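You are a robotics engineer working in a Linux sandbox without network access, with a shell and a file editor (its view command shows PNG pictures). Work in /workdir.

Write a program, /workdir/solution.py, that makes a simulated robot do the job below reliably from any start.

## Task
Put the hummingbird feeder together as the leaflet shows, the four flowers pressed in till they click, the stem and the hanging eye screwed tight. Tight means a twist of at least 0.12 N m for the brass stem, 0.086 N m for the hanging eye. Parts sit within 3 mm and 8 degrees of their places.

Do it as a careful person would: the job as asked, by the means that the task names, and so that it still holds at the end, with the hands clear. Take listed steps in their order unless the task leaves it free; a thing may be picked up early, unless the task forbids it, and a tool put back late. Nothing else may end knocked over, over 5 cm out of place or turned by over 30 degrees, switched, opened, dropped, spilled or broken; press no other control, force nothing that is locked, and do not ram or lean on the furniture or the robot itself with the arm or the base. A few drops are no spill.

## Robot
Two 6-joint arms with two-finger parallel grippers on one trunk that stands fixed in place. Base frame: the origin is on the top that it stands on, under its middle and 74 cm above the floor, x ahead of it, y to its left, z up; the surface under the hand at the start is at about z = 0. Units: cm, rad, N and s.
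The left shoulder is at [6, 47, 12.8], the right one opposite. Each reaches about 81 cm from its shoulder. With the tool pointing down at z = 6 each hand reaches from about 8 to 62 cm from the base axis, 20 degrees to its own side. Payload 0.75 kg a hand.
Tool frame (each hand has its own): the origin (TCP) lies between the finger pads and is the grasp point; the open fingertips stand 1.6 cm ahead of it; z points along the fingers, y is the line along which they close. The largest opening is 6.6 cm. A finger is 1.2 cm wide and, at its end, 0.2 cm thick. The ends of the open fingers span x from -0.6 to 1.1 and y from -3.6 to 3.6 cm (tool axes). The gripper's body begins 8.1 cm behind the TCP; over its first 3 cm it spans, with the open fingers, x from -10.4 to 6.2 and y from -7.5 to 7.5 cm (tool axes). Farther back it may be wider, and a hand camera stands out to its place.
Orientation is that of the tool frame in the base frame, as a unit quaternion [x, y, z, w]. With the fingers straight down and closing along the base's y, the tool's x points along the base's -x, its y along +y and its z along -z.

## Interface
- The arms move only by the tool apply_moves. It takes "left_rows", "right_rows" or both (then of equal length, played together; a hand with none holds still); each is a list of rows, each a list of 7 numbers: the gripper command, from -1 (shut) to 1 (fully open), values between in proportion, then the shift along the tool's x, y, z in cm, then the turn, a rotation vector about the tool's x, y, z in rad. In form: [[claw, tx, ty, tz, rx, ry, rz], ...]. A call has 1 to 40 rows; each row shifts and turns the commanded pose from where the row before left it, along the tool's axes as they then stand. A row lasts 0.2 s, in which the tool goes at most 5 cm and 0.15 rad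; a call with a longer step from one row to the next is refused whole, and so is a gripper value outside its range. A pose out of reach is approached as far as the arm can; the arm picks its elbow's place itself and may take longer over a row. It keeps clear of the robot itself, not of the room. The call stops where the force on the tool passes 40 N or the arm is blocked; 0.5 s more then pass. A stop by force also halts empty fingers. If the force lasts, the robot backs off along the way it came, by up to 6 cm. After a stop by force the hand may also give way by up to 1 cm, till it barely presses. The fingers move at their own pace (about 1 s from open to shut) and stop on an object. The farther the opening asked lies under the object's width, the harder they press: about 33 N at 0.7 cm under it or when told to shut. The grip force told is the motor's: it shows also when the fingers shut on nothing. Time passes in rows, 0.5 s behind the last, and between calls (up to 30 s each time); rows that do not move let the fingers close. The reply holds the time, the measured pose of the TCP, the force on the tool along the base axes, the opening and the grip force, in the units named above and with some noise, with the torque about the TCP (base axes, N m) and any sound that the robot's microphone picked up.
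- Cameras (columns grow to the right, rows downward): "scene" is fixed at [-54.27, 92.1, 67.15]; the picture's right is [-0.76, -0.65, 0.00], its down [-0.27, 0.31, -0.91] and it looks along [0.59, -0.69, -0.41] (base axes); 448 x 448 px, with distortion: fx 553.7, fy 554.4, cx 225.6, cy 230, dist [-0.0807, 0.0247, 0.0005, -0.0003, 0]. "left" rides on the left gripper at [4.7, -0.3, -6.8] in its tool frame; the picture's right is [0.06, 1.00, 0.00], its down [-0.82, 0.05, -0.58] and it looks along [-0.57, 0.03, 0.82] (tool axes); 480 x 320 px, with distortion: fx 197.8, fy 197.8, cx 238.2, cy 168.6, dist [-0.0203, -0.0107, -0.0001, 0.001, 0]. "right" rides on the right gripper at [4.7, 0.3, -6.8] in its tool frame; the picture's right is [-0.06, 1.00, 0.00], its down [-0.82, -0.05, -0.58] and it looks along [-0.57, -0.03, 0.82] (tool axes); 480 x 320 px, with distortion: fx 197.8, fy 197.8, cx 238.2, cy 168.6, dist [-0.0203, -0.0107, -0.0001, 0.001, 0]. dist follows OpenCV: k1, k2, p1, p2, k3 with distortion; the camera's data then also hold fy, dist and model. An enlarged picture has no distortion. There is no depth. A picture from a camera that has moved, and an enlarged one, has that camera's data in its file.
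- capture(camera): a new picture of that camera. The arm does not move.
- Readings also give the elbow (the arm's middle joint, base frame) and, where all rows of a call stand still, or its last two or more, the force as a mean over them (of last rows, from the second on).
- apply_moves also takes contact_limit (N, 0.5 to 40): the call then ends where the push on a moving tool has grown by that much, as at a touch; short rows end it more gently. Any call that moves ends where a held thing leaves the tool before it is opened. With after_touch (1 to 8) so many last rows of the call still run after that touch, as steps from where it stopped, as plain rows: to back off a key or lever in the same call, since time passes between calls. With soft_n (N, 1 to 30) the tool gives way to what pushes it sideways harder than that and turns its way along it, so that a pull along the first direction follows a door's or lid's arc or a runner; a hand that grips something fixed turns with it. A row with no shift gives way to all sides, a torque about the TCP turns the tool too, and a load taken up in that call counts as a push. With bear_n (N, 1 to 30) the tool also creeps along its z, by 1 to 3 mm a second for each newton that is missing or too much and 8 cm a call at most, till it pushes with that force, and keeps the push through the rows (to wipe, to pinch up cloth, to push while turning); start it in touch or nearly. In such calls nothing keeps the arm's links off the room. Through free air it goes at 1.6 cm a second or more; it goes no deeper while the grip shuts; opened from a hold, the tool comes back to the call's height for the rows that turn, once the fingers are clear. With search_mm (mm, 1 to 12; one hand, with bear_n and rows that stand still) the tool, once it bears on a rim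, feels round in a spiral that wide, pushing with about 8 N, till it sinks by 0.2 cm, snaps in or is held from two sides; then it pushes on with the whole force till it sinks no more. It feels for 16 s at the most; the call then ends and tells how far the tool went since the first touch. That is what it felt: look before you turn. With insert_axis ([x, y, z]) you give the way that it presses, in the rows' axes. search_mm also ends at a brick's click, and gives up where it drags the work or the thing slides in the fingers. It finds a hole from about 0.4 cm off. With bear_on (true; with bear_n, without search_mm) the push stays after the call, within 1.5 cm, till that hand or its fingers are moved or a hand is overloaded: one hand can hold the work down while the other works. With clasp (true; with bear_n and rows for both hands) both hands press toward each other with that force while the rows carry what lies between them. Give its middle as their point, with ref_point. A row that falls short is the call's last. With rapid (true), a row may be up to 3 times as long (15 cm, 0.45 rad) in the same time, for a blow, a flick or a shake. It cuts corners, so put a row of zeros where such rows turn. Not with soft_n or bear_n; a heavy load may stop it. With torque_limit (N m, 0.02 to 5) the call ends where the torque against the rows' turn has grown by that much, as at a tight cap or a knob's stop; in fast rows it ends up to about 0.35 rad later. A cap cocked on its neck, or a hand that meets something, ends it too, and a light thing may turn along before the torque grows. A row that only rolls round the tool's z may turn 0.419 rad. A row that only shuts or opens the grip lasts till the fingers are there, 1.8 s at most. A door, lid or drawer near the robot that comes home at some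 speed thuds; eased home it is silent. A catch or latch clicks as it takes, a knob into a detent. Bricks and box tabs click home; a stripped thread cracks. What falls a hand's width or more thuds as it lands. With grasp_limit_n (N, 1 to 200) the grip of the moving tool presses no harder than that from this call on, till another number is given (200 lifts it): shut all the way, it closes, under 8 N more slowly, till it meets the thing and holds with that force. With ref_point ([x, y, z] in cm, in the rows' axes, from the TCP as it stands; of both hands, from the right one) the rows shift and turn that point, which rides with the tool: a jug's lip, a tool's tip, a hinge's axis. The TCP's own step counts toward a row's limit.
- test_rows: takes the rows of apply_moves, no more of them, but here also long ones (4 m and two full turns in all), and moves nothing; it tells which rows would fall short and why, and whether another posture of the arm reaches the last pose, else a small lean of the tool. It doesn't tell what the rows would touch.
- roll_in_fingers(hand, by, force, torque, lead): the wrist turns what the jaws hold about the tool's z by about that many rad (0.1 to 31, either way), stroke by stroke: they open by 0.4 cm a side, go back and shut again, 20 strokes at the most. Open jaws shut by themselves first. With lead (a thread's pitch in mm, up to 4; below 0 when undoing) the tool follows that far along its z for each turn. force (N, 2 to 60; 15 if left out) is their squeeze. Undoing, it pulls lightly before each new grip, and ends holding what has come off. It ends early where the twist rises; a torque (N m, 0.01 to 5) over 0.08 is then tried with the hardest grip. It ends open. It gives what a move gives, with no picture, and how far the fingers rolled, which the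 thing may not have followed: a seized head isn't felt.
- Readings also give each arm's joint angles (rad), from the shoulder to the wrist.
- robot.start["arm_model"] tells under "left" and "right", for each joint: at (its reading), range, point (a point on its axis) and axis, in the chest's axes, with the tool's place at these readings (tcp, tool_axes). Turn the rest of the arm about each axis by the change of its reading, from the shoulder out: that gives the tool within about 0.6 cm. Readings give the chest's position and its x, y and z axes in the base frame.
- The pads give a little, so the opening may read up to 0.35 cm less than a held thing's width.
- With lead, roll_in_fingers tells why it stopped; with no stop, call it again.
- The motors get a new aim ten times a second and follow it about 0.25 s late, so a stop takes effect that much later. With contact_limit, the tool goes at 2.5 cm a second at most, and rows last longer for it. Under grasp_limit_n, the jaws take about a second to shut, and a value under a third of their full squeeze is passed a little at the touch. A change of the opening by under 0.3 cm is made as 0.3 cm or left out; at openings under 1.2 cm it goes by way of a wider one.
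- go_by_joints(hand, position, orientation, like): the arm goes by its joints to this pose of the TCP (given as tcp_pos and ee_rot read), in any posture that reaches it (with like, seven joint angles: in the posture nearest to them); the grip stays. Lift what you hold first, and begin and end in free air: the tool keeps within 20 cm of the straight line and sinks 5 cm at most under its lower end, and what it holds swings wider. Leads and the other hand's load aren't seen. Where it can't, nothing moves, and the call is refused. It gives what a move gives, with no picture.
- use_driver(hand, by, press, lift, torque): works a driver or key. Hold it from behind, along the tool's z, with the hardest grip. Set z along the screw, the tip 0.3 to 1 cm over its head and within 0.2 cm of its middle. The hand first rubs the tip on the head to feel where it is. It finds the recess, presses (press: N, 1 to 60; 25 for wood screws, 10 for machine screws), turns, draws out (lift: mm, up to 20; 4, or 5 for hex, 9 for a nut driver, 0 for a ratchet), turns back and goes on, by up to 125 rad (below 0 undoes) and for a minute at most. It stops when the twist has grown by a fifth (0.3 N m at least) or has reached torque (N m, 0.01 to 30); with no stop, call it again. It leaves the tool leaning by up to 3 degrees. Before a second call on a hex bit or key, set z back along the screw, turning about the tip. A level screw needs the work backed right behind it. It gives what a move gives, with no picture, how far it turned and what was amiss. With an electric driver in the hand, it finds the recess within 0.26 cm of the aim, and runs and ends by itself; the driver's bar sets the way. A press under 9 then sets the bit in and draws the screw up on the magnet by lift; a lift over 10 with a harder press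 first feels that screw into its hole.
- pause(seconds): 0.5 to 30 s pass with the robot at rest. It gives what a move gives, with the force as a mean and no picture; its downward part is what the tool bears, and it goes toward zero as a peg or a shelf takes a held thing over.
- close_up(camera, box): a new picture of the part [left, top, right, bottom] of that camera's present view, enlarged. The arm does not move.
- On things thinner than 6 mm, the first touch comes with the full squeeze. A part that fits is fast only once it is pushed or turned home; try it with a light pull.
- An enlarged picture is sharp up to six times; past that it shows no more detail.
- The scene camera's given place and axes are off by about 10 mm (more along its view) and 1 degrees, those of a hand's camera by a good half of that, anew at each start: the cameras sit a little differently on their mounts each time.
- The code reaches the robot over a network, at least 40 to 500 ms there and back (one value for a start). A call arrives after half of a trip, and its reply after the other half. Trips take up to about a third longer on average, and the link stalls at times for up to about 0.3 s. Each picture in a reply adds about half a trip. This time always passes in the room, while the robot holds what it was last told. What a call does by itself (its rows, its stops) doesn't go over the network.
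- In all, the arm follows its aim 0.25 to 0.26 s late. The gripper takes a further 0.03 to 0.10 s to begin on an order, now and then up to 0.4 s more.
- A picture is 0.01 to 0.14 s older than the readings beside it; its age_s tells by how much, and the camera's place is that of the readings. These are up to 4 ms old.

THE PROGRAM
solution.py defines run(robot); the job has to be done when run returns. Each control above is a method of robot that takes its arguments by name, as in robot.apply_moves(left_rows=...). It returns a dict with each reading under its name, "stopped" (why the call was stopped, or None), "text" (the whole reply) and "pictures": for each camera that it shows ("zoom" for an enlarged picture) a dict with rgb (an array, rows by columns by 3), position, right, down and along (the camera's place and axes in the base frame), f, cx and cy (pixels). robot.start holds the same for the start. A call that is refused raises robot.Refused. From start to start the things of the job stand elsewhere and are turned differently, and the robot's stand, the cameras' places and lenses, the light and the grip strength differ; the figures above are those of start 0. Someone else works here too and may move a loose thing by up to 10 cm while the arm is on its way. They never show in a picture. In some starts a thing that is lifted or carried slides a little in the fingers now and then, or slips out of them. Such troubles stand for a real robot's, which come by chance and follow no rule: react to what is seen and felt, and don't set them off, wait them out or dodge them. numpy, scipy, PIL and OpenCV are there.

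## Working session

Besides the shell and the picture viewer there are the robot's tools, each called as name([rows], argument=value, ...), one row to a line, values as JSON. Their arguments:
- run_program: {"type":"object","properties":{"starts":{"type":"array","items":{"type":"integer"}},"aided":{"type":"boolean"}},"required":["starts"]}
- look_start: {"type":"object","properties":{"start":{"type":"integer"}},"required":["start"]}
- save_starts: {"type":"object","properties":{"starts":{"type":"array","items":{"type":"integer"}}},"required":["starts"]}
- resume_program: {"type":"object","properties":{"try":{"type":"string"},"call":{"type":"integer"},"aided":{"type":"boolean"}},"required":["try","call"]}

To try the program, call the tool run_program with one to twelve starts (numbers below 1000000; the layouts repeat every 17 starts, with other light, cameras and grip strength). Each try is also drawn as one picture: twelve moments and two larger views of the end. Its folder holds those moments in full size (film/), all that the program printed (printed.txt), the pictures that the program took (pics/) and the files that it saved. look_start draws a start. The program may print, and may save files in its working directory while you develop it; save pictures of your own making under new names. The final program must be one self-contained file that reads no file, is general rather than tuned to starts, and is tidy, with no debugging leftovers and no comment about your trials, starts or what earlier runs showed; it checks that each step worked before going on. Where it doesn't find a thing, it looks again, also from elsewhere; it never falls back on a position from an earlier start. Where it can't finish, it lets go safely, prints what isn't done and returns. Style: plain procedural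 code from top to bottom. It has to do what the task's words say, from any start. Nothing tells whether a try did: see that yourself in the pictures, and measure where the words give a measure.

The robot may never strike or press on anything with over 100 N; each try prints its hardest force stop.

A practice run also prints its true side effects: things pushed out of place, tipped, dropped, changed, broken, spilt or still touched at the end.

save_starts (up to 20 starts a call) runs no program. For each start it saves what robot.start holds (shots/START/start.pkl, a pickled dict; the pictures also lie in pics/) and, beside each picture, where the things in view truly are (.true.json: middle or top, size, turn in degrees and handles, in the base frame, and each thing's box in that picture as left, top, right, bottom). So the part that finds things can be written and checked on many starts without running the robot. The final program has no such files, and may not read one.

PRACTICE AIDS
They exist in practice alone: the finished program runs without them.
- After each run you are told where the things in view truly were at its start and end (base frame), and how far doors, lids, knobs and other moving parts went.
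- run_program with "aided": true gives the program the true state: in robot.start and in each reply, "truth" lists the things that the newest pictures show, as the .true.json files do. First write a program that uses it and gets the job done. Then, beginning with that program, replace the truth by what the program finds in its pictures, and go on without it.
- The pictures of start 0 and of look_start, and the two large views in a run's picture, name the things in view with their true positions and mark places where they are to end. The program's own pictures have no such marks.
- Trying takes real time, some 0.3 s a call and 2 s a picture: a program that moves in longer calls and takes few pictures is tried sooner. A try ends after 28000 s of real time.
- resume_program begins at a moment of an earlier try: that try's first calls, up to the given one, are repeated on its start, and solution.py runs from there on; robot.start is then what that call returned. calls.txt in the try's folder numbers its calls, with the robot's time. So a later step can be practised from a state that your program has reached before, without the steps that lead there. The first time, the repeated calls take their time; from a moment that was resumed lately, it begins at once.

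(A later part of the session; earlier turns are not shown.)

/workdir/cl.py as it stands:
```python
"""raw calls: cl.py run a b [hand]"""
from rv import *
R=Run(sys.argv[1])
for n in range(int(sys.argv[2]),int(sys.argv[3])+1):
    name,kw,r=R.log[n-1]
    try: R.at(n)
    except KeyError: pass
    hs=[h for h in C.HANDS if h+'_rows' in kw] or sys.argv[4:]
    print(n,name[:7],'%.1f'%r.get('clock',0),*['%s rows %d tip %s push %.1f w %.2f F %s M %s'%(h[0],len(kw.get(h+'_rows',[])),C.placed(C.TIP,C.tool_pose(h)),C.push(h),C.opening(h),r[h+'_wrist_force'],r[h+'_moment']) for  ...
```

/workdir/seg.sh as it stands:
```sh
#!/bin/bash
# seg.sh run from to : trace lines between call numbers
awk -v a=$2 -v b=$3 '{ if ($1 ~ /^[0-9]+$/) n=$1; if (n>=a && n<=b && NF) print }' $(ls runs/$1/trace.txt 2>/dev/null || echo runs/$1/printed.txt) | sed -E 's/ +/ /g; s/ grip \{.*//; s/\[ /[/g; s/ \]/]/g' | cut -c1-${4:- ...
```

run_program(starts=[63,64,65,66,67,68,69,70,71,72,73,74], aided=true)

```text
start 63: the program ran to its end; ended at 2429 s after 1474 calls; force stops 0; side effects: none; picture: runs/069_start63/film.png
truly, at the start (base frame, cm): nectar dish middle [39.2, 6.8, 3.0], turned -109.0 degrees; feeder cover middle [27.3, 30.4, 1.4], turned -157.0 degrees; ant moat middle [42.1, -25.8, 1.0], turned 107.0 degrees; feeder flower middle [38.6, -11.4, 1.1], turned 92.0 degrees; feeder flower middle [23.3, 14.5, 1.1], turned 86.0 degrees; feeder flower middle [26.6, 1.7, 1.1], turned -38.0 degrees; feeder flower middle [18.6, 3.7, 1.1], turned 42.0 degrees; brass stem middle [27.4, -13.2, 7.3], turned 96.0 degrees; hanging eye middle [13.6, -14.9, 0.7], turned -54.0 degrees; small drying block middle [25.0, -17.4, 1.3], turned -84.0 degrees; feeder leaflet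 middle [60.9, 6.1, 13.3], turned -90.0 degrees
truly, at the end (base frame, cm): nectar dish middle [19.8, 0.2, 3.0], turned -20.0 degrees; feeder cover middle [19.8, 0.1, 3.4], turned 123.0 degrees; ant moat middle [19.9, 0.2, 14.3], turned -116.0 degrees; feeder flower middle [22.3, -3.8, 3.4], turned 164.0 degrees; feeder flower middle [23.7, 2.7, 3.4], turned 35.0 degrees; feeder flower middle [15.8, -2.4, 3.4], turned -120.0 degrees; feeder flower middle [17.2, 4.1, 3.4], turned 58.0 degrees; brass stem middle [19.8, 0.2, 10.5], turned -175.0 degrees; hanging eye middle [19.8, 0.2, 17.5], turned 156.0 degrees; small drying block middle [25.0, -17.4, 1.3], turned -84.0 degrees
357 Setback: the flower is not where it was
1474 The feeder is put together.
1474 calls 1474 real 3845 cpu 254 clock 2429.0

start 64: the program ran to its end; ended at 1765 s after 1186 calls; force stops 0; side effects: none; picture: runs/069_start64/film.png
truly, at the start (base frame, cm): nectar dish middle [31.1, -3.4, 3.0], turned -98.0 degrees; feeder cover middle [16.9, 19.9, 1.4], turned -4.0 degrees; ant moat middle [3.1, -23.6, 1.0], turned 74.0 degrees; feeder flower middle [43.4, -20.9, 1.1], turned -13.0 degrees; feeder flower middle [37.9, -17.0, 1.1], turned -67.0 degrees; feeder flower middle [18.4, -15.2, 1.1], turned 68.0 degrees; feeder flower middle [31.7, -15.7, 1.1], turned -121.0 degrees; brass stem middle [29.3, -26.5, 7.3], turned 90.0 degrees; hanging eye middle [34.7, -41.2, 0.7], turned -50.0 degrees; small drying block middle [26.5, -30.5, 1.3], turned -90.0 degrees; feeder leaflet middle [60.7, -3.6, 13.3], turned -90.0 degrees
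truly, at the end (base frame, cm): nectar dish middle [18.6, -1.9, 3.0], turned 163.0 degrees; feeder cover middle [18.6, -1.9, 3.4], turned 18.0 degrees; ant moat middle [18.6, -1.8, 14.3], turned -84.0 degrees; feeder flower middle [17.1, 2.6, 3.4], turned 114.0 degrees; feeder flower middle [14.1, -3.4, 3.4], turned -93.0 degrees; feeder flower middle [23.0, -0.4, 3.4], turned 7.0 degrees; brass stem middle [18.6, -1.9, 10.5], turned -144.0 degrees; hanging eye middle [18.6, -1.9, 17.5], turned -24.0 degrees; small drying block middle [26.6, -30.5, 1.3], turned -90.0 degrees
1186 The feeder is put together.
1186 calls 1186 real 3513 cpu 169 clock 1764.6

start 65: the program ran to its end; ended at 2454 s after 1397 calls; force stops 0; side effects: none; picture: runs/069_start65/film.png
truly, at the start (base frame, cm): nectar dish middle [27.0, 7.7, 3.0], turned -91.0 degrees; feeder cover middle [26.9, 34.7, 1.4], turned 40.0 degrees; ant moat middle [40.7, -12.8, 1.0], turned 109.0 degrees; feeder flower middle [5.5, -17.0, 1.1], turned -92.0 degrees; feeder flower middle [2.5, -23.5, 1.1], turned 142.0 degrees; feeder flower middle [22.0, -2.4, 1.3], turned -162.0 degrees; feeder flower middle [34.5, -23.5, 1.1], turned -4.0 degrees; brass stem middle [25.1, -11.3, 7.3], turned 88.0 degrees; hanging eye middle [27.3, -4.2, 1.1], turned 53.0 degrees; small drying block middle [22.2, -15.2, 1.3], turned -92.0 degrees; feeder leaflet middle [57.8, -2.7, 13.3], turned -88.0 degrees
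truly, at the end (base frame, cm): nectar dish middle [15.9, 1.5, 3.0], turned -35.0 degrees; feeder cover middle [15.8, 1.5, 3.4], turned 16.0 degrees; ant moat middle [15.9, 1.6, 14.3], turned -164.0 degrees; feeder flower middle [17.1, -3.0, 3.4], turned -37.0 degrees; feeder flower middle [11.3, 0.2, 3.4], turned 73.0 degrees; feeder flower middle [20.3, 2.8, 3.4], turned -33.0 degrees; feeder flower middle [14.5, 6.0, 3.4], turned -99.0 degrees; brass stem middle [15.9, 1.5, 10.5], turned -166.0 degrees; hanging eye middle [15.9, 1.5, 17.5], turned 168.0 degrees; small drying block middle [22.2, -15.9, 1.3], turned -91.0 degrees
1397 The feeder is put together.
1397 calls 1397 real 4113 cpu 208 clock 2454.0

start 66: the program ran to its end; ended at 2137 s after 1361 calls; force stops 0; side effects: none; picture: runs/069_start66/film.png
truly, at the start (base frame, cm): nectar dish middle [32.2, 6.5, 3.0], turned -84.0 degrees; feeder cover middle [24.5, 30.3, 1.4], turned 146.0 degrees; ant moat middle [45.0, -20.4, 1.0], turned 124.0 degrees; feeder flower middle [7.1, -18.1, 1.1], turned -81.0 degrees; feeder flower middle [33.0, -5.9, 1.1], turned 166.0 degrees; feeder flower middle [45.1, -1.3, 1.1], turned -83.0 degrees; feeder flower middle [10.5, -5.1, 1.1], turned -167.0 degrees; brass stem middle [29.3, -16.5, 7.3], turned 90.0 degrees; hanging eye middle [18.9, 6.6, 0.7], turned 105.0 degrees; small drying block middle [26.5, -20.5, 1.3], turned -90.0 degrees; feeder leaflet middle [61.2, -4.6, 13.3], turned -87.0 degrees
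truly, at the end (base frame, cm): nectar dish middle [20.6, 0.2, 3.0], turned -27.0 degrees; feeder cover middle [20.5, 0.2, 3.4], turned 5.0 degrees; ant moat middle [20.5, 0.2, 14.3], turned -145.0 degrees; feeder flower middle [21.0, -4.5, 3.4], turned 101.0 degrees; feeder flower middle [15.9, -0.3, 3.4], turned -122.0 degrees; feeder flower middle [20.1, 4.9, 3.4], turned -14.0 degrees; feeder flower middle [25.2, 0.6, 3.4], turned 148.0 degrees; brass stem middle [20.6, 0.2, 10.5], turned 166.0 degrees; hanging eye middle [20.6, 0.2, 17.5], turned 9.0 degrees; small drying block middle [26.5, -20.4, 1.3], turned -90.0 degrees
60 Setback: the flower is not where it was
1361 The feeder is put together.
1361 calls 1361 real 3613 cpu 222 clock 2136.6

start 67: the program ran to its end; ended at 1922 s after 1319 calls; force stops 0; side effects: none; picture: runs/069_start67/film.png
truly, at the start (base frame, cm): nectar dish middle [15.6, -2.3, 3.0], turned -94.0 degrees; feeder cover middle [4.1, 24.2, 1.4], turned -131.0 degrees; ant moat middle [22.2, -17.4, 1.0], turned 43.0 degrees; feeder flower middle [26.9, 7.9, 1.1], turned 102.0 degrees; feeder flower middle [25.0, -33.5, 1.1], turned 69.0 degrees; feeder flower middle [-6.7, -25.4, 1.1], turned -41.0 degrees; feeder flower middle [25.6, -38.9, 1.1], turned -37.0 degrees; brass stem middle [13.8, -19.4, 7.3], turned 92.0 degrees; hanging eye middle [-0.7, -22.5, 0.7], turned -25.0 degrees; feeder leaflet middle [44.2, -13.3, 13.3], turned -85.0 degrees; small drying block middle [11.1, -23.5, 1.3], turned -88.0 degrees
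truly, at the end (base frame, cm): nectar dish middle [16.3, -1.0, 3.0], turned 163.0 degrees; feeder cover middle [16.3, -1.0, 3.4], turned -101.0 degrees; ant moat middle [16.4, -1.0, 14.3], turned 42.0 degrees; feeder flower middle [17.2, 3.7, 3.4], turned 153.0 degrees; feeder flower middle [11.7, -0.1, 3.4], turned -10.0 degrees; feeder flower middle [15.5, -5.6, 3.4], turned -87.0 degrees; feeder flower middle [20.9, -1.8, 3.4], turned 68.0 degrees; brass stem middle [16.3, -1.0, 10.5], turned 172.0 degrees; hanging eye middle [16.3, -1.0, 17.5], turned -72.0 degrees; feeder leaflet middle [44.2, -13.3, 13.3], turned -85.0 degrees; small drying block middle [11.1, -23.4, 1.3], turned -88.0 degrees
1319 The feeder is put together.
1319 calls 1319 real 3401 cpu 161 clock 1921.5

start 68: the program ran to its end; ended at 2728 s after 1421 calls; force stops 0; side effects: none; picture: runs/069_start68/film.png
truly, at the start (base frame, cm): nectar dish middle [32.3, 7.9, 3.0], turned 132.0 degrees; feeder cover middle [31.5, 34.2, 1.4], turned -57.0 degrees; ant moat middle [14.0, 7.8, 1.0], turned -138.0 degrees; feeder flower middle [30.0, -29.6, 1.1], turned 136.0 degrees; feeder flower middle [13.5, -4.1, 1.1], turned -121.0 degrees; feeder flower middle [35.8, -8.6, 1.1], turned 147.0 degrees; feeder flower middle [38.1, -19.8, 1.1], turned -6.0 degrees; brass stem middle [29.3, -11.5, 7.3], turned 90.0 degrees; hanging eye middle [18.0, -27.6, 0.7], turned -154.0 degrees; small drying block middle [26.5, -15.5, 1.3], turned -90.0 degrees; feeder leaflet middle [62.8, 7.6, 13.3], turned -89.0 degrees
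truly, at the end (base frame, cm): nectar dish middle [19.8, 3.1, 3.0], turned 159.0 degrees; feeder cover middle [19.8, 3.0, 3.4], turned -64.0 degrees; ant moat middle [19.8, 3.1, 14.3], turned 110.0 degrees; feeder flower middle [24.0, 5.1, 3.4], turned -57.0 degrees; feeder flower middle [17.7, 7.2, 3.4], turned -143.0 degrees; feeder flower middle [15.6, 0.9, 3.4], turned -142.0 degrees; feeder flower middle [21.9, -1.2, 3.4], turned 61.0 degrees; brass stem middle [19.8, 3.1, 10.5], turned -152.0 degrees; hanging eye middle [19.8, 3.1, 17.5], turned -178.0 degrees; small drying block middle [26.5, -15.5, 1.3], turned -90.0 degrees
57 Setback: the flower is not where it was
1421 The feeder is put together.
1421 calls 1421 real 4796 cpu 230 clock 2727.4

start 69: the program ran to its end; ended at 2429 s after 1504 calls; force stops 0; side effects: none; picture: runs/069_start69/film.png
truly, at the start (base frame, cm): nectar dish middle [22.9, -6.8, 3.0], turned 40.0 degrees; feeder cover middle [23.4, 26.4, 1.4], turned 143.0 degrees; ant moat middle [39.9, -22.1, 1.0], turned -90.0 degrees; feeder flower middle [41.9, -15.5, 1.1], turned -153.0 degrees; feeder flower middle [11.5, -21.8, 1.1], turned 176.0 degrees; feeder flower middle [39.6, -38.4, 1.1], turned -109.0 degrees; feeder flower middle [49.8, -28.4, 1.1], turned -20.0 degrees; brass stem middle [29.4, -30.5, 7.3], turned 97.0 degrees; hanging eye middle [39.8, -9.4, 0.7], turned -58.0 degrees; small drying block middle [27.1, -34.9, 1.3], turned -83.0 degrees
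truly, at the end (base frame, cm): nectar dish middle [18.3, 1.5, 3.0], turned -82.0 degrees; feeder cover middle [18.3, 1.5, 3.5], turned 156.0 degrees; ant moat middle [18.2, 1.5, 14.3], turned 90.0 degrees; feeder flower middle [14.0, 3.4, 3.4], turned 39.0 degrees; feeder flower middle [20.2, 5.8, 3.4], turned 147.0 degrees; feeder flower middle [16.4, -2.8, 3.4], turned -53.0 degrees; feeder flower middle [22.6, -0.4, 3.4], turned -72.0 degrees; brass stem middle [18.3, 1.5, 10.5], turned -104.0 degrees; hanging eye middle [18.3, 1.5, 17.5], turned 149.0 degrees; small drying block middle [27.3, -34.7, 1.3], turned -83.0 degrees
212 Setback: the flower is not where it was
527 Setback: the flower does not go into its seat
1504 The feeder is put together.
1504 calls 1504 real 4041 cpu 259 clock 2428.9

start 70: the program ran to its end; ended at 2576 s after 1557 calls; force stops 0; side effects: none; picture: runs/069_start70/film.png
truly, at the start (base frame, cm): nectar dish middle [27.5, 2.5, 3.0], turned -81.0 degrees; feeder cover middle [27.5, 26.9, 1.4], turned 140.0 degrees; ant moat middle [44.0, -4.3, 1.0], turned 80.0 degrees; feeder flower middle [11.8, -18.2, 1.1], turned 129.0 degrees; feeder flower middle [48.7, -17.4, 1.1], turned -152.0 degrees; feeder flower middle [25.2, -41.4, 1.1], turned 120.0 degrees; feeder flower middle [30.6, -10.0, 1.1], turned -125.0 degrees; brass stem middle [29.8, -21.4, 7.3], turned 93.0 degrees; hanging eye middle [34.4, -31.0, 0.7], turned -144.0 degrees; small drying block middle [27.2, -25.6, 1.3], turned -87.0 degrees; feeder leaflet middle [62.4, -5.7, 13.3], turned -90.0 degrees
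truly, at the end (base frame, cm): nectar dish middle [19.6, 0.0, 3.0], turned -30.0 degrees; feeder cover middle [19.5, 0.0, 3.4], turned 163.0 degrees; ant moat middle [19.6, 0.1, 14.3], turned 69.0 degrees; feeder flower middle [18.2, -4.5, 3.4], turned 133.0 degrees; feeder flower middle [15.0, 1.3, 3.4], turned -14.0 degrees; feeder flower middle [24.0, -1.4, 3.4], turned 140.0 degrees; feeder flower middle [20.9, 4.5, 3.4], turned 50.0 degrees; brass stem middle [19.6, 0.0, 10.5], turned 164.0 degrees; hanging eye middle [19.6, 0.0, 17.5], turned 147.0 degrees; small drying block middle [27.3, -25.5, 1.3], turned -87.0 degrees
228 Setback: the flower is not where it was
1557 The feeder is put together.
1557 calls 1557 real 4159 cpu 262 clock 2575.9

start 71: the program ran to its end; ended at 1701 s after 1173 calls; force stops 0; side effects: none; picture: runs/069_start71/film.png
truly, at the start (base frame, cm): nectar dish middle [23.5, 5.5, 3.0], turned -93.0 degrees; feeder cover middle [23.2, 34.6, 1.4], turned -171.0 degrees; ant moat middle [9.2, -27.4, 1.0], turned -17.0 degrees; feeder flower middle [16.0, -15.4, 1.1], turned 33.0 degrees; feeder flower middle [21.1, -37.4, 1.1], turned 41.0 degrees; feeder flower middle [17.9, -28.0, 1.1], turned 112.0 degrees; feeder flower middle [10.0, -7.8, 1.1], turned -168.0 degrees; brass stem middle [30.5, -17.4, 7.3], turned 87.0 degrees; hanging eye middle [37.1, -22.7, 0.7], turned -11.0 degrees; small drying block middle [27.5, -21.2, 1.3], turned -93.0 degrees; feeder leaflet middle [60.2, 13.3, 13.3], turned -87.0 degrees
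truly, at the end (base frame, cm): nectar dish middle [18.9, 0.7, 3.0], turned -35.0 degrees; feeder cover middle [18.9, 0.7, 3.4], turned 154.0 degrees; ant moat middle [19.0, 0.8, 14.3], turned 69.0 degrees; feeder flower middle [16.8, -3.5, 3.4], turned 23.0 degrees; feeder flower middle [23.1, -1.4, 3.4], turned 160.0 degrees; feeder flower middle [14.7, 2.8, 3.4], turned 38.0 degrees; feeder flower middle [21.0, 4.9, 3.4], turned 100.0 degrees; brass stem middle [18.9, 0.7, 10.5], turned -168.0 degrees; hanging eye middle [18.9, 0.7, 17.5], turned -80.0 degrees; small drying block middle [27.5, -21.2, 1.3], turned -93.0 degrees; feeder leaflet middle [60.2, 13.3, 13.3], turned -87.0 degrees
1173 The feeder is put together.
1173 calls 1173 real 3123 cpu 160 clock 1701.3

start 72: the program ran to its end; ended at 2258 s after 1292 calls; force stops 0; side effects: none; picture: runs/069_start72/film.png
truly, at the start (base frame, cm): nectar dish middle [33.5, 3.1, 3.0], turned -95.0 degrees; feeder cover middle [23.9, 29.9, 1.4], turned -24.0 degrees; ant moat middle [40.7, -23.2, 1.0], turned 21.0 degrees; feeder flower middle [12.0, -19.7, 1.1], turned -59.0 degrees; feeder flower middle [21.3, 2.6, 1.1], turned 31.0 degrees; feeder flower middle [7.7, 3.3, 1.1], turned 65.0 degrees; feeder flower middle [30.7, -37.3, 1.1], turned -75.0 degrees; brass stem middle [29.3, -16.5, 7.3], turned 90.0 degrees; hanging eye middle [17.5, -16.3, 0.7], turned -5.0 degrees; small drying block middle [26.5, -20.5, 1.3], turned -90.0 degrees; feeder leaflet middle [60.0, -0.6, 13.3], turned -96.0 degrees
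truly, at the end (base frame, cm): nectar dish middle [20.4, 0.2, 3.0], turned 2.0 degrees; feeder cover middle [20.4, 0.2, 3.4], turned 8.0 degrees; ant moat middle [20.4, 0.2, 14.3], turned 47.0 degrees; feeder flower middle [15.7, -0.5, 3.4], turned -136.0 degrees; feeder flower middle [19.7, 4.8, 3.4], turned -13.0 degrees; feeder flower middle [25.0, 0.9, 3.4], turned 158.0 degrees; feeder flower middle [21.1, -4.5, 3.4], turned 2.0 degrees; brass stem middle [20.4, 0.2, 10.5], turned -145.0 degrees; hanging eye middle [20.4, 0.2, 17.5], turned -48.0 degrees; small drying block middle [26.5, -20.4, 1.3], turned -90.0 degrees
1292 The feeder is put together.
1292 calls 1292 real 3738 cpu 174 clock 2257.5

start 73: the program ran to its end; ended at 2245 s after 1008 calls; force stops 0; side effects: none; picture: runs/069_start73/film.png
truly, at the start (base frame, cm): nectar dish middle [21.1, 3.8, 3.0], turned 73.0 degrees; feeder cover middle [19.2, 28.9, 1.4], turned -88.0 degrees; ant moat middle [42.6, 6.0, 1.0], turned 175.0 degrees; feeder flower middle [37.1, -16.7, 1.1], turned 137.0 degrees; feeder flower middle [37.4, -9.3, 1.1], turned 28.0 degrees; feeder flower middle [4.7, -18.8, 1.1], turned 24.0 degrees; brass stem middle [29.3, -16.5, 7.3], turned 90.0 degrees; hanging eye middle [28.3, -33.8, 0.7], turned 65.0 degrees; small drying block middle [26.5, -20.5, 1.3], turned -90.0 degrees; feeder leaflet middle [59.8, -2.0, 13.3], turned -85.0 degrees
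truly, at the end (base frame, cm): nectar dish middle [19.9, -1.1, 3.0], turned 158.0 degrees; feeder cover middle [19.9, -1.1, 3.5], turned -164.0 degrees; ant moat middle [19.3, -0.8, 16.5], turned 171.0 degrees; feeder flower middle [18.6, 3.5, 3.4], turned 29.0 degrees; feeder flower middle [24.4, 0.2, 3.4], turned 143.0 degrees; feeder flower middle [21.1, -5.6, 3.4], turned 91.0 degrees; feeder flower middle [15.3, -2.3, 3.4], turned -28.0 degrees; brass stem middle [19.9, -1.1, 10.5], turned -121.0 degrees; hanging eye middle [28.3, -33.8, 0.7], turned 65.0 degrees; small drying block middle [26.5, -20.5, 1.3], turned -90.0 degrees
733 Setback: the moat is not where it was
790 Setback: no moat is to be seen
844 Setback: no moat is to be seen
898 Setback: no moat is to be seen
952 Setback: no moat is to be seen
1006 Setback: no moat is to be seen
1008 Not done: moat, eye
1008 calls 1008 real 3046 cpu 227 clock 2244.9

start 74: the program ran to its end; ended at 1756 s after 1283 calls; force stops 0; side effects: none; picture: runs/069_start74/film.png
truly, at the start (base frame, cm): nectar dish middle [18.4, 4.9, 3.0], turned -67.0 degrees; feeder cover middle [31.2, 31.6, 1.4], turned 5.0 degrees; ant moat middle [36.9, -24.1, 1.0], turned 144.0 degrees; feeder flower middle [16.7, -11.2, 1.1], turned -28.0 degrees; feeder flower middle [40.0, -12.2, 1.1], turned 125.0 degrees; feeder flower middle [39.3, 2.9, 1.1], turned -11.0 degrees; brass stem middle [29.3, -16.5, 7.3], turned 90.0 degrees; hanging eye middle [25.1, -19.7, 2.3], turned 88.0 degrees; small drying block middle [26.5, -20.5, 1.3], turned -90.0 degrees; feeder leaflet middle [60.4, -0.5, 13.3], turned -95.0 degrees
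truly, at the end (base frame, cm): nectar dish middle [20.3, 0.2, 3.0], turned 42.0 degrees; feeder cover middle [20.3, 0.2, 3.4], turned 7.0 degrees; ant moat middle [20.3, 0.1, 14.3], turned 49.0 degrees; feeder flower middle [24.9, 0.7, 3.4], turned -100.0 degrees; feeder flower middle [15.6, -0.4, 3.4], turned 100.0 degrees; feeder flower middle [19.7, 4.8, 3.4], turned -55.0 degrees; feeder flower middle [20.8, -4.5, 3.4], turned 19.0 degrees; brass stem middle [20.3, 0.2, 10.5], turned -134.0 degrees; hanging eye middle [20.3, 0.2, 17.5], turned 123.0 degrees; small drying block middle [26.5, -20.5, 1.3], turned -90.0 degrees
1283 The feeder is put together.
1283 calls 1283 real 3161 cpu 144 clock 1756.4
```

```bash
cd /workdir; export OMP_NUM_THREADS=1 OPENBLAS_NUM_THREADS=1; ./seg.sh 069_start73 680 792 190 | grep -v "free_hands\|uncover" | tail -22; python3 cl.py 069_start73 712 731 | cut -c1-150; ./seg.sh 069_start69 380 530 170 | grep "aim\|sink: F\|sight_feeder\|sight_held\|take:" | head -30
```

```text
 680 1347 sink: True gap 0.05 L tip [42.66 6. 0.74] push 1.4 w 6.59
 684 1350 sight_held: 0.72 moat [42.86 5.54 4.1] t3 | true t3 err [0.06 0.04 -0.] held [0.14 0.06 2.26] ax [0.16 0.]
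 684 1350 take: L tip [42.92 5.58 3.83] push 0.5 w 5.22 True skew -0.16 foot [0.14 0.06 2.26]
 684 1350 enter moat
 689 1362 sight_held: 0.71 moat [17.35 0.59 19.17] t2 | true t1 err [0.05 -0.21 -0.03] held [0.17 0.07 2.26] ax [0.12 -0.]
 689 1362 sight_feeder: 0.62 cover [19.88 -1.16 3.29] t2 | true t0 err [0.08 -0.16 -0.21] lean [-0.04 -0.01]
 689 1362 aim: move [2.61 -0.55 -2.14] true [3.07 -0.3 -2.]
 704 1386 sink: False gap 0.82 L tip [19.17 -1.29 16.43] push 10.7 w 5.11
 708 1390 sight_held: 0.69 moat [16.56 0.48 19.87] t15 | true t16 err [-0.04 -0.22 -0.13] held [0.36 -0.02 1.99] ax [-0.09 0.04]
 708 1390 sight_feeder: 0.64 cover [19.95 -1.08 3.32] t2 | true t0 err [0.15 -0.08 -0.18] lean [-0.04 0.02]
 708 1390 aim: move [2.93 0.26 -2.84] true [3.62 0.14 -2.]
 725 1418 sink: True gap 0.03 L tip [19.4 -0.89 15.39] push 3.7 w 5.08
 727 1421 sink: False gap 2.42 L tip [19.37 -0.95 15.16] push 11.5 w 5.04
 733 1426 sight_feeder: 0.46 cover [19.95 -1.17 3.45] t1 | true t0 err [0.05 -0.07 -0.05] lean [0. -0.02]
 733 1426 PRINT Setback: the moat is not where it was
 738 1444 look_around =====
 790 1588 sight_feeder: 0.52 cover [20.08 -1.02 3.26] t0 | true t0 err [0.18 0.08 -0.24] lean [-0.01 -0.01]
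 790 1588 look_around: cover0[20 -1] dish0[20 -1] stem0[20 -1] flower0[25 0] flower0[19 4] flower0[16 -2] flower0[21 -6] eye98[29 -34]
 790 1588 fit_moat =====
 790 1588 PRINT Setback: no moat is to be seen
 792 1606 look_around =====
712 apply_m 1399.5 l rows 4 tip [19.42 -0.88 18.62] push 3.8 w 5.11 F [1.9, -2.8, 4.9] M [0.27, 0.17, -0.03] 
713 apply_m 1401.2 l rows 4 tip [19.34 -0.77 18.15] push 5.1 w 5.11 F [2.0, -4.6, 6.4] M [0.3, 0.15, -0.05] 
714 apply_m 1402.6 l rows 2 tip [19.39 -0.72 18.02] push 4.6 w 5.11 F [1.5, -2.4, 5.5] M [0.24, 0.11, -0.02] 
715 apply_m 1403.9 l rows 2 tip [19.38 -0.71 17.54] push -2.1 w 5.11 F [-4.4, 13.5, -4.4] M [-0.28, -0.03, -0.02] 
716 apply_m 1405.3 l rows 2 tip [19.43 -0.72 17.31] push -0.8 w 5.11 F [-2.3, 11.0, -2.3] M [-0.09, 0.08, -0.02] 
717 apply_m 1406.6 l rows 2 tip [19.43 -0.78 17.22] push 2.6 w 5.11 F [-0.6, -0.1, 3.2] M [0.28, 0.17, -0.03] 
718 apply_m 1408.0 l rows 2 tip [19.42 -0.78 16.85] push 0.9 w 5.11 F [-1.1, 6.6, -0.1] M [-0.14, 0.05, -0.03] 
719 apply_m 1409.3 l rows 2 tip [19.47 -0.79 16.73] push 3.0 w 5.11 F [1.1, 2.7, 2.9] M [0.05, 0.14, -0.04] 
720 apply_m 1410.7 l rows 2 tip [19.48 -0.81 16.56] push 1.2 w 5.11 F [-1.8, 10.6, -0.5] M [-0.31, -0.01, -0.03] 
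721 apply_m 1412.1 l rows 2 tip [19.47 -0.81 16.55] push 8.9 w 5.11 F [1.3, -3.7, 9.9] M [0.29, 0.1, -0.03] 
722 apply_m 1413.4 l rows 2 tip [19.46 -0.81 16.53] push 8.1 w 5.11 F [0.6, 2.0, 8.4] M [0.19, 0.12, 0.02] 
723 apply_m 1414.8 l rows 2 tip [19.37 -0.76 16.43] push 9.8 w 5.11 F [-1.3, 3.0, 10.0] M [0.28, -0.04, -0.02] 
724 apply_m 1416.7 l rows 2 tip [19.36 -0.87 15.44] push 2.4 w 5.08 F [-1.8, 6.9, 2.2] M [0.12, 0.17, -0.04] 
725 apply_m 1418.0 l rows 2 tip [19.4  -0.89 15.39] push 3.7 w 5.08 F [-0.9, 0.3, 4.2] M [0.25, 0.16, 0.03] 
726 apply_m 1419.4 l rows 2 tip [19.35 -0.91 15.29] push 3.0 w 5.04 F [4.2, -17.3, 5.0] M [0.34, 0.04, -0.02] 
727 apply_m 1420.7 l rows 2 tip [19.37 -0.95 15.16] push 11.5 w 5.04 F [3.3, -13.7, 13.3] M [0.38, 0.08, 0.0] 
728 apply_m 1421.9 l rows 1 tip [19.36 -0.95 15.13] push 11.3 w 5.00 F [4.6, -17.8, 13.4] M [0.34, 0.1, 0.03] 
729 apply_m 1423.0 l rows 1 tip [19.36 -0.95 15.12] push 0.9 w 5.00 F [1.7, -7.2, 0.8] M [-0.33, -0.06, 0.01] 
730 apply_m 1424.4 l rows 1 tip [19.36 -0.82 15.12] push 0.0 w 6.59 F [1.2, -1.4, -0.4] M [-0.28, -0.04, 0.04] 
731 apply_m 1426.2 l rows 4 tip [19.34 -0.53 19.56] push -4.9 w 6.59 F [-5.1, 21.5, -9.1] M [-0.28, -0.09, -0.02] 
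 384 754 sink: False gap 1.13 R tip [24.54 1.27 4.83] push 10.7 w 0.00
 414 803 sight_held: 0.56 flower [22.1 -21.32 3.28] t50 | true t55 err [0.1 -0.32 0.18] held [-0.04 -0.03 2.8] ax [0.11 0.]
 414 803 take: R tip [21.83 -21.3 3.26] push -3.5 w 2.76 True skew -0.11 foot [-0.04 -0.03 2.8]
 420 814 sight_held: 0.49 flower [19.73 2.64 6.46] t3 | true t20 err [-0.17 -0.26 0.26] held [-0.11 -0.03 2.79] ax [0.16 0.]
 420 814 sight_feeder: 0.66 cover [20. 0.21 3.61] t1 | true t0 err [0.2 -0.19 0.11] lean [0. -0.01]
 420 814 aim: move [2.32 0.02 -1.95] true z -1.30
 432 830 sink: False gap 0.27 R tip [18.93 5.09 4.64] push 11.0 w 2.73
 436 833 sight_held: 0.54 flower [19.71 3.08 6.93] t2 | true t21 err [-0.19 -0.32 0.23] held [-0.1 -0.08 2.76] ax [0.15 -0.02]
 436 833 sight_feeder: 0.71 cover [20.04 0.21 3.6] t1 | true t0 err [0.14 -0.19 0.1] lean [0.01 -0.01]
 436 833 aim: move [1.8 0.09 -2.44] true z -1.70
 452 853 sink: False gap 0.39 R tip [19.16 5.29 4.7] push 15.8 w 2.73
 456 855 sight_held: 0.55 flower [19.62 2.68 6.56] t1 | true t19 err [-0.08 -0.22 0.26] held [-0.1 0.01 2.74] ax [0.15 -0.03]
 456 855 sight_feeder: 0.70 cover [20.08 0.24 3.62] t1 | true t0 err [0.18 -0.16 0.12] lean [0.01 -0.01]
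 456 855 aim: move [2.2 -0.16 -2.04] true z -1.40
 475 880 sink: False gap 0.40 R tip [19.2 5.29 4.71] push 17.5 w 2.73
 479 883 sight_held: 0.58 flower [19.69 3.18 7.08] t3 | true t19 err [-0.11 -0.22 0.28] held [-0.03 0.04 2.73] ax [0.14 -0.05]
 479 883 sight_feeder: 0.71 cover [20.1 0.27 3.58] t1 | true t0 err [0.2 -0.13 0.08] lean [0.01 -0.01]
 479 883 aim: move [1.73 0.02 -2.62] true z -1.90
 493 901 sink: False gap 0.44 R tip [19.19 4.94 4.69] push 11.0 w 2.73
 497 904 sight_held: 0.57 flower [19.82 3.02 6.95] t2 | true t18 err [-0.08 -0.28 0.35] held [-0.08 0.09 2.7] ax [0.16 -0.08]
 497 904 sight_feeder: 0.70 cover [20.08 0.26 3.6] t1 | true t0 err [0.18 -0.14 0.1] lean [0.01 -0.01]
 497 904 aim: move [1.95 0.13 -2.45] true z -1.80
 507 917 sink: False gap 0.35 R tip [18.96 5.11 4.61] push 15.3 w 2.73
 511 920 sight_held: 0.54 flower [19.77 2.93 6.8] t2 | true t16 err [-0.03 -0.27 0.3] held [-0.16 0.15 2.75] ax [0.19 -0.11]
 511 920 sight_feeder: 0.70 cover [20.14 0.24 3.59] t1 | true t0 err [0.14 -0.16 0.09] lean [0.01 -0.01]
 511 920 aim: move [2.01 -0. -2.32] true z -1.70
 526 940 sink: False gap 0.41 R tip [19.33 5.17 4.73] push 12.8 w 2.73
 529 943 sight_held: 0.46 flower [19.43 4.72 10.53] t4 | true t16 err [-0.07 -0.28 0.23] held [-0.07 0.14 2.79] ax [0.14 -0.11]
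```

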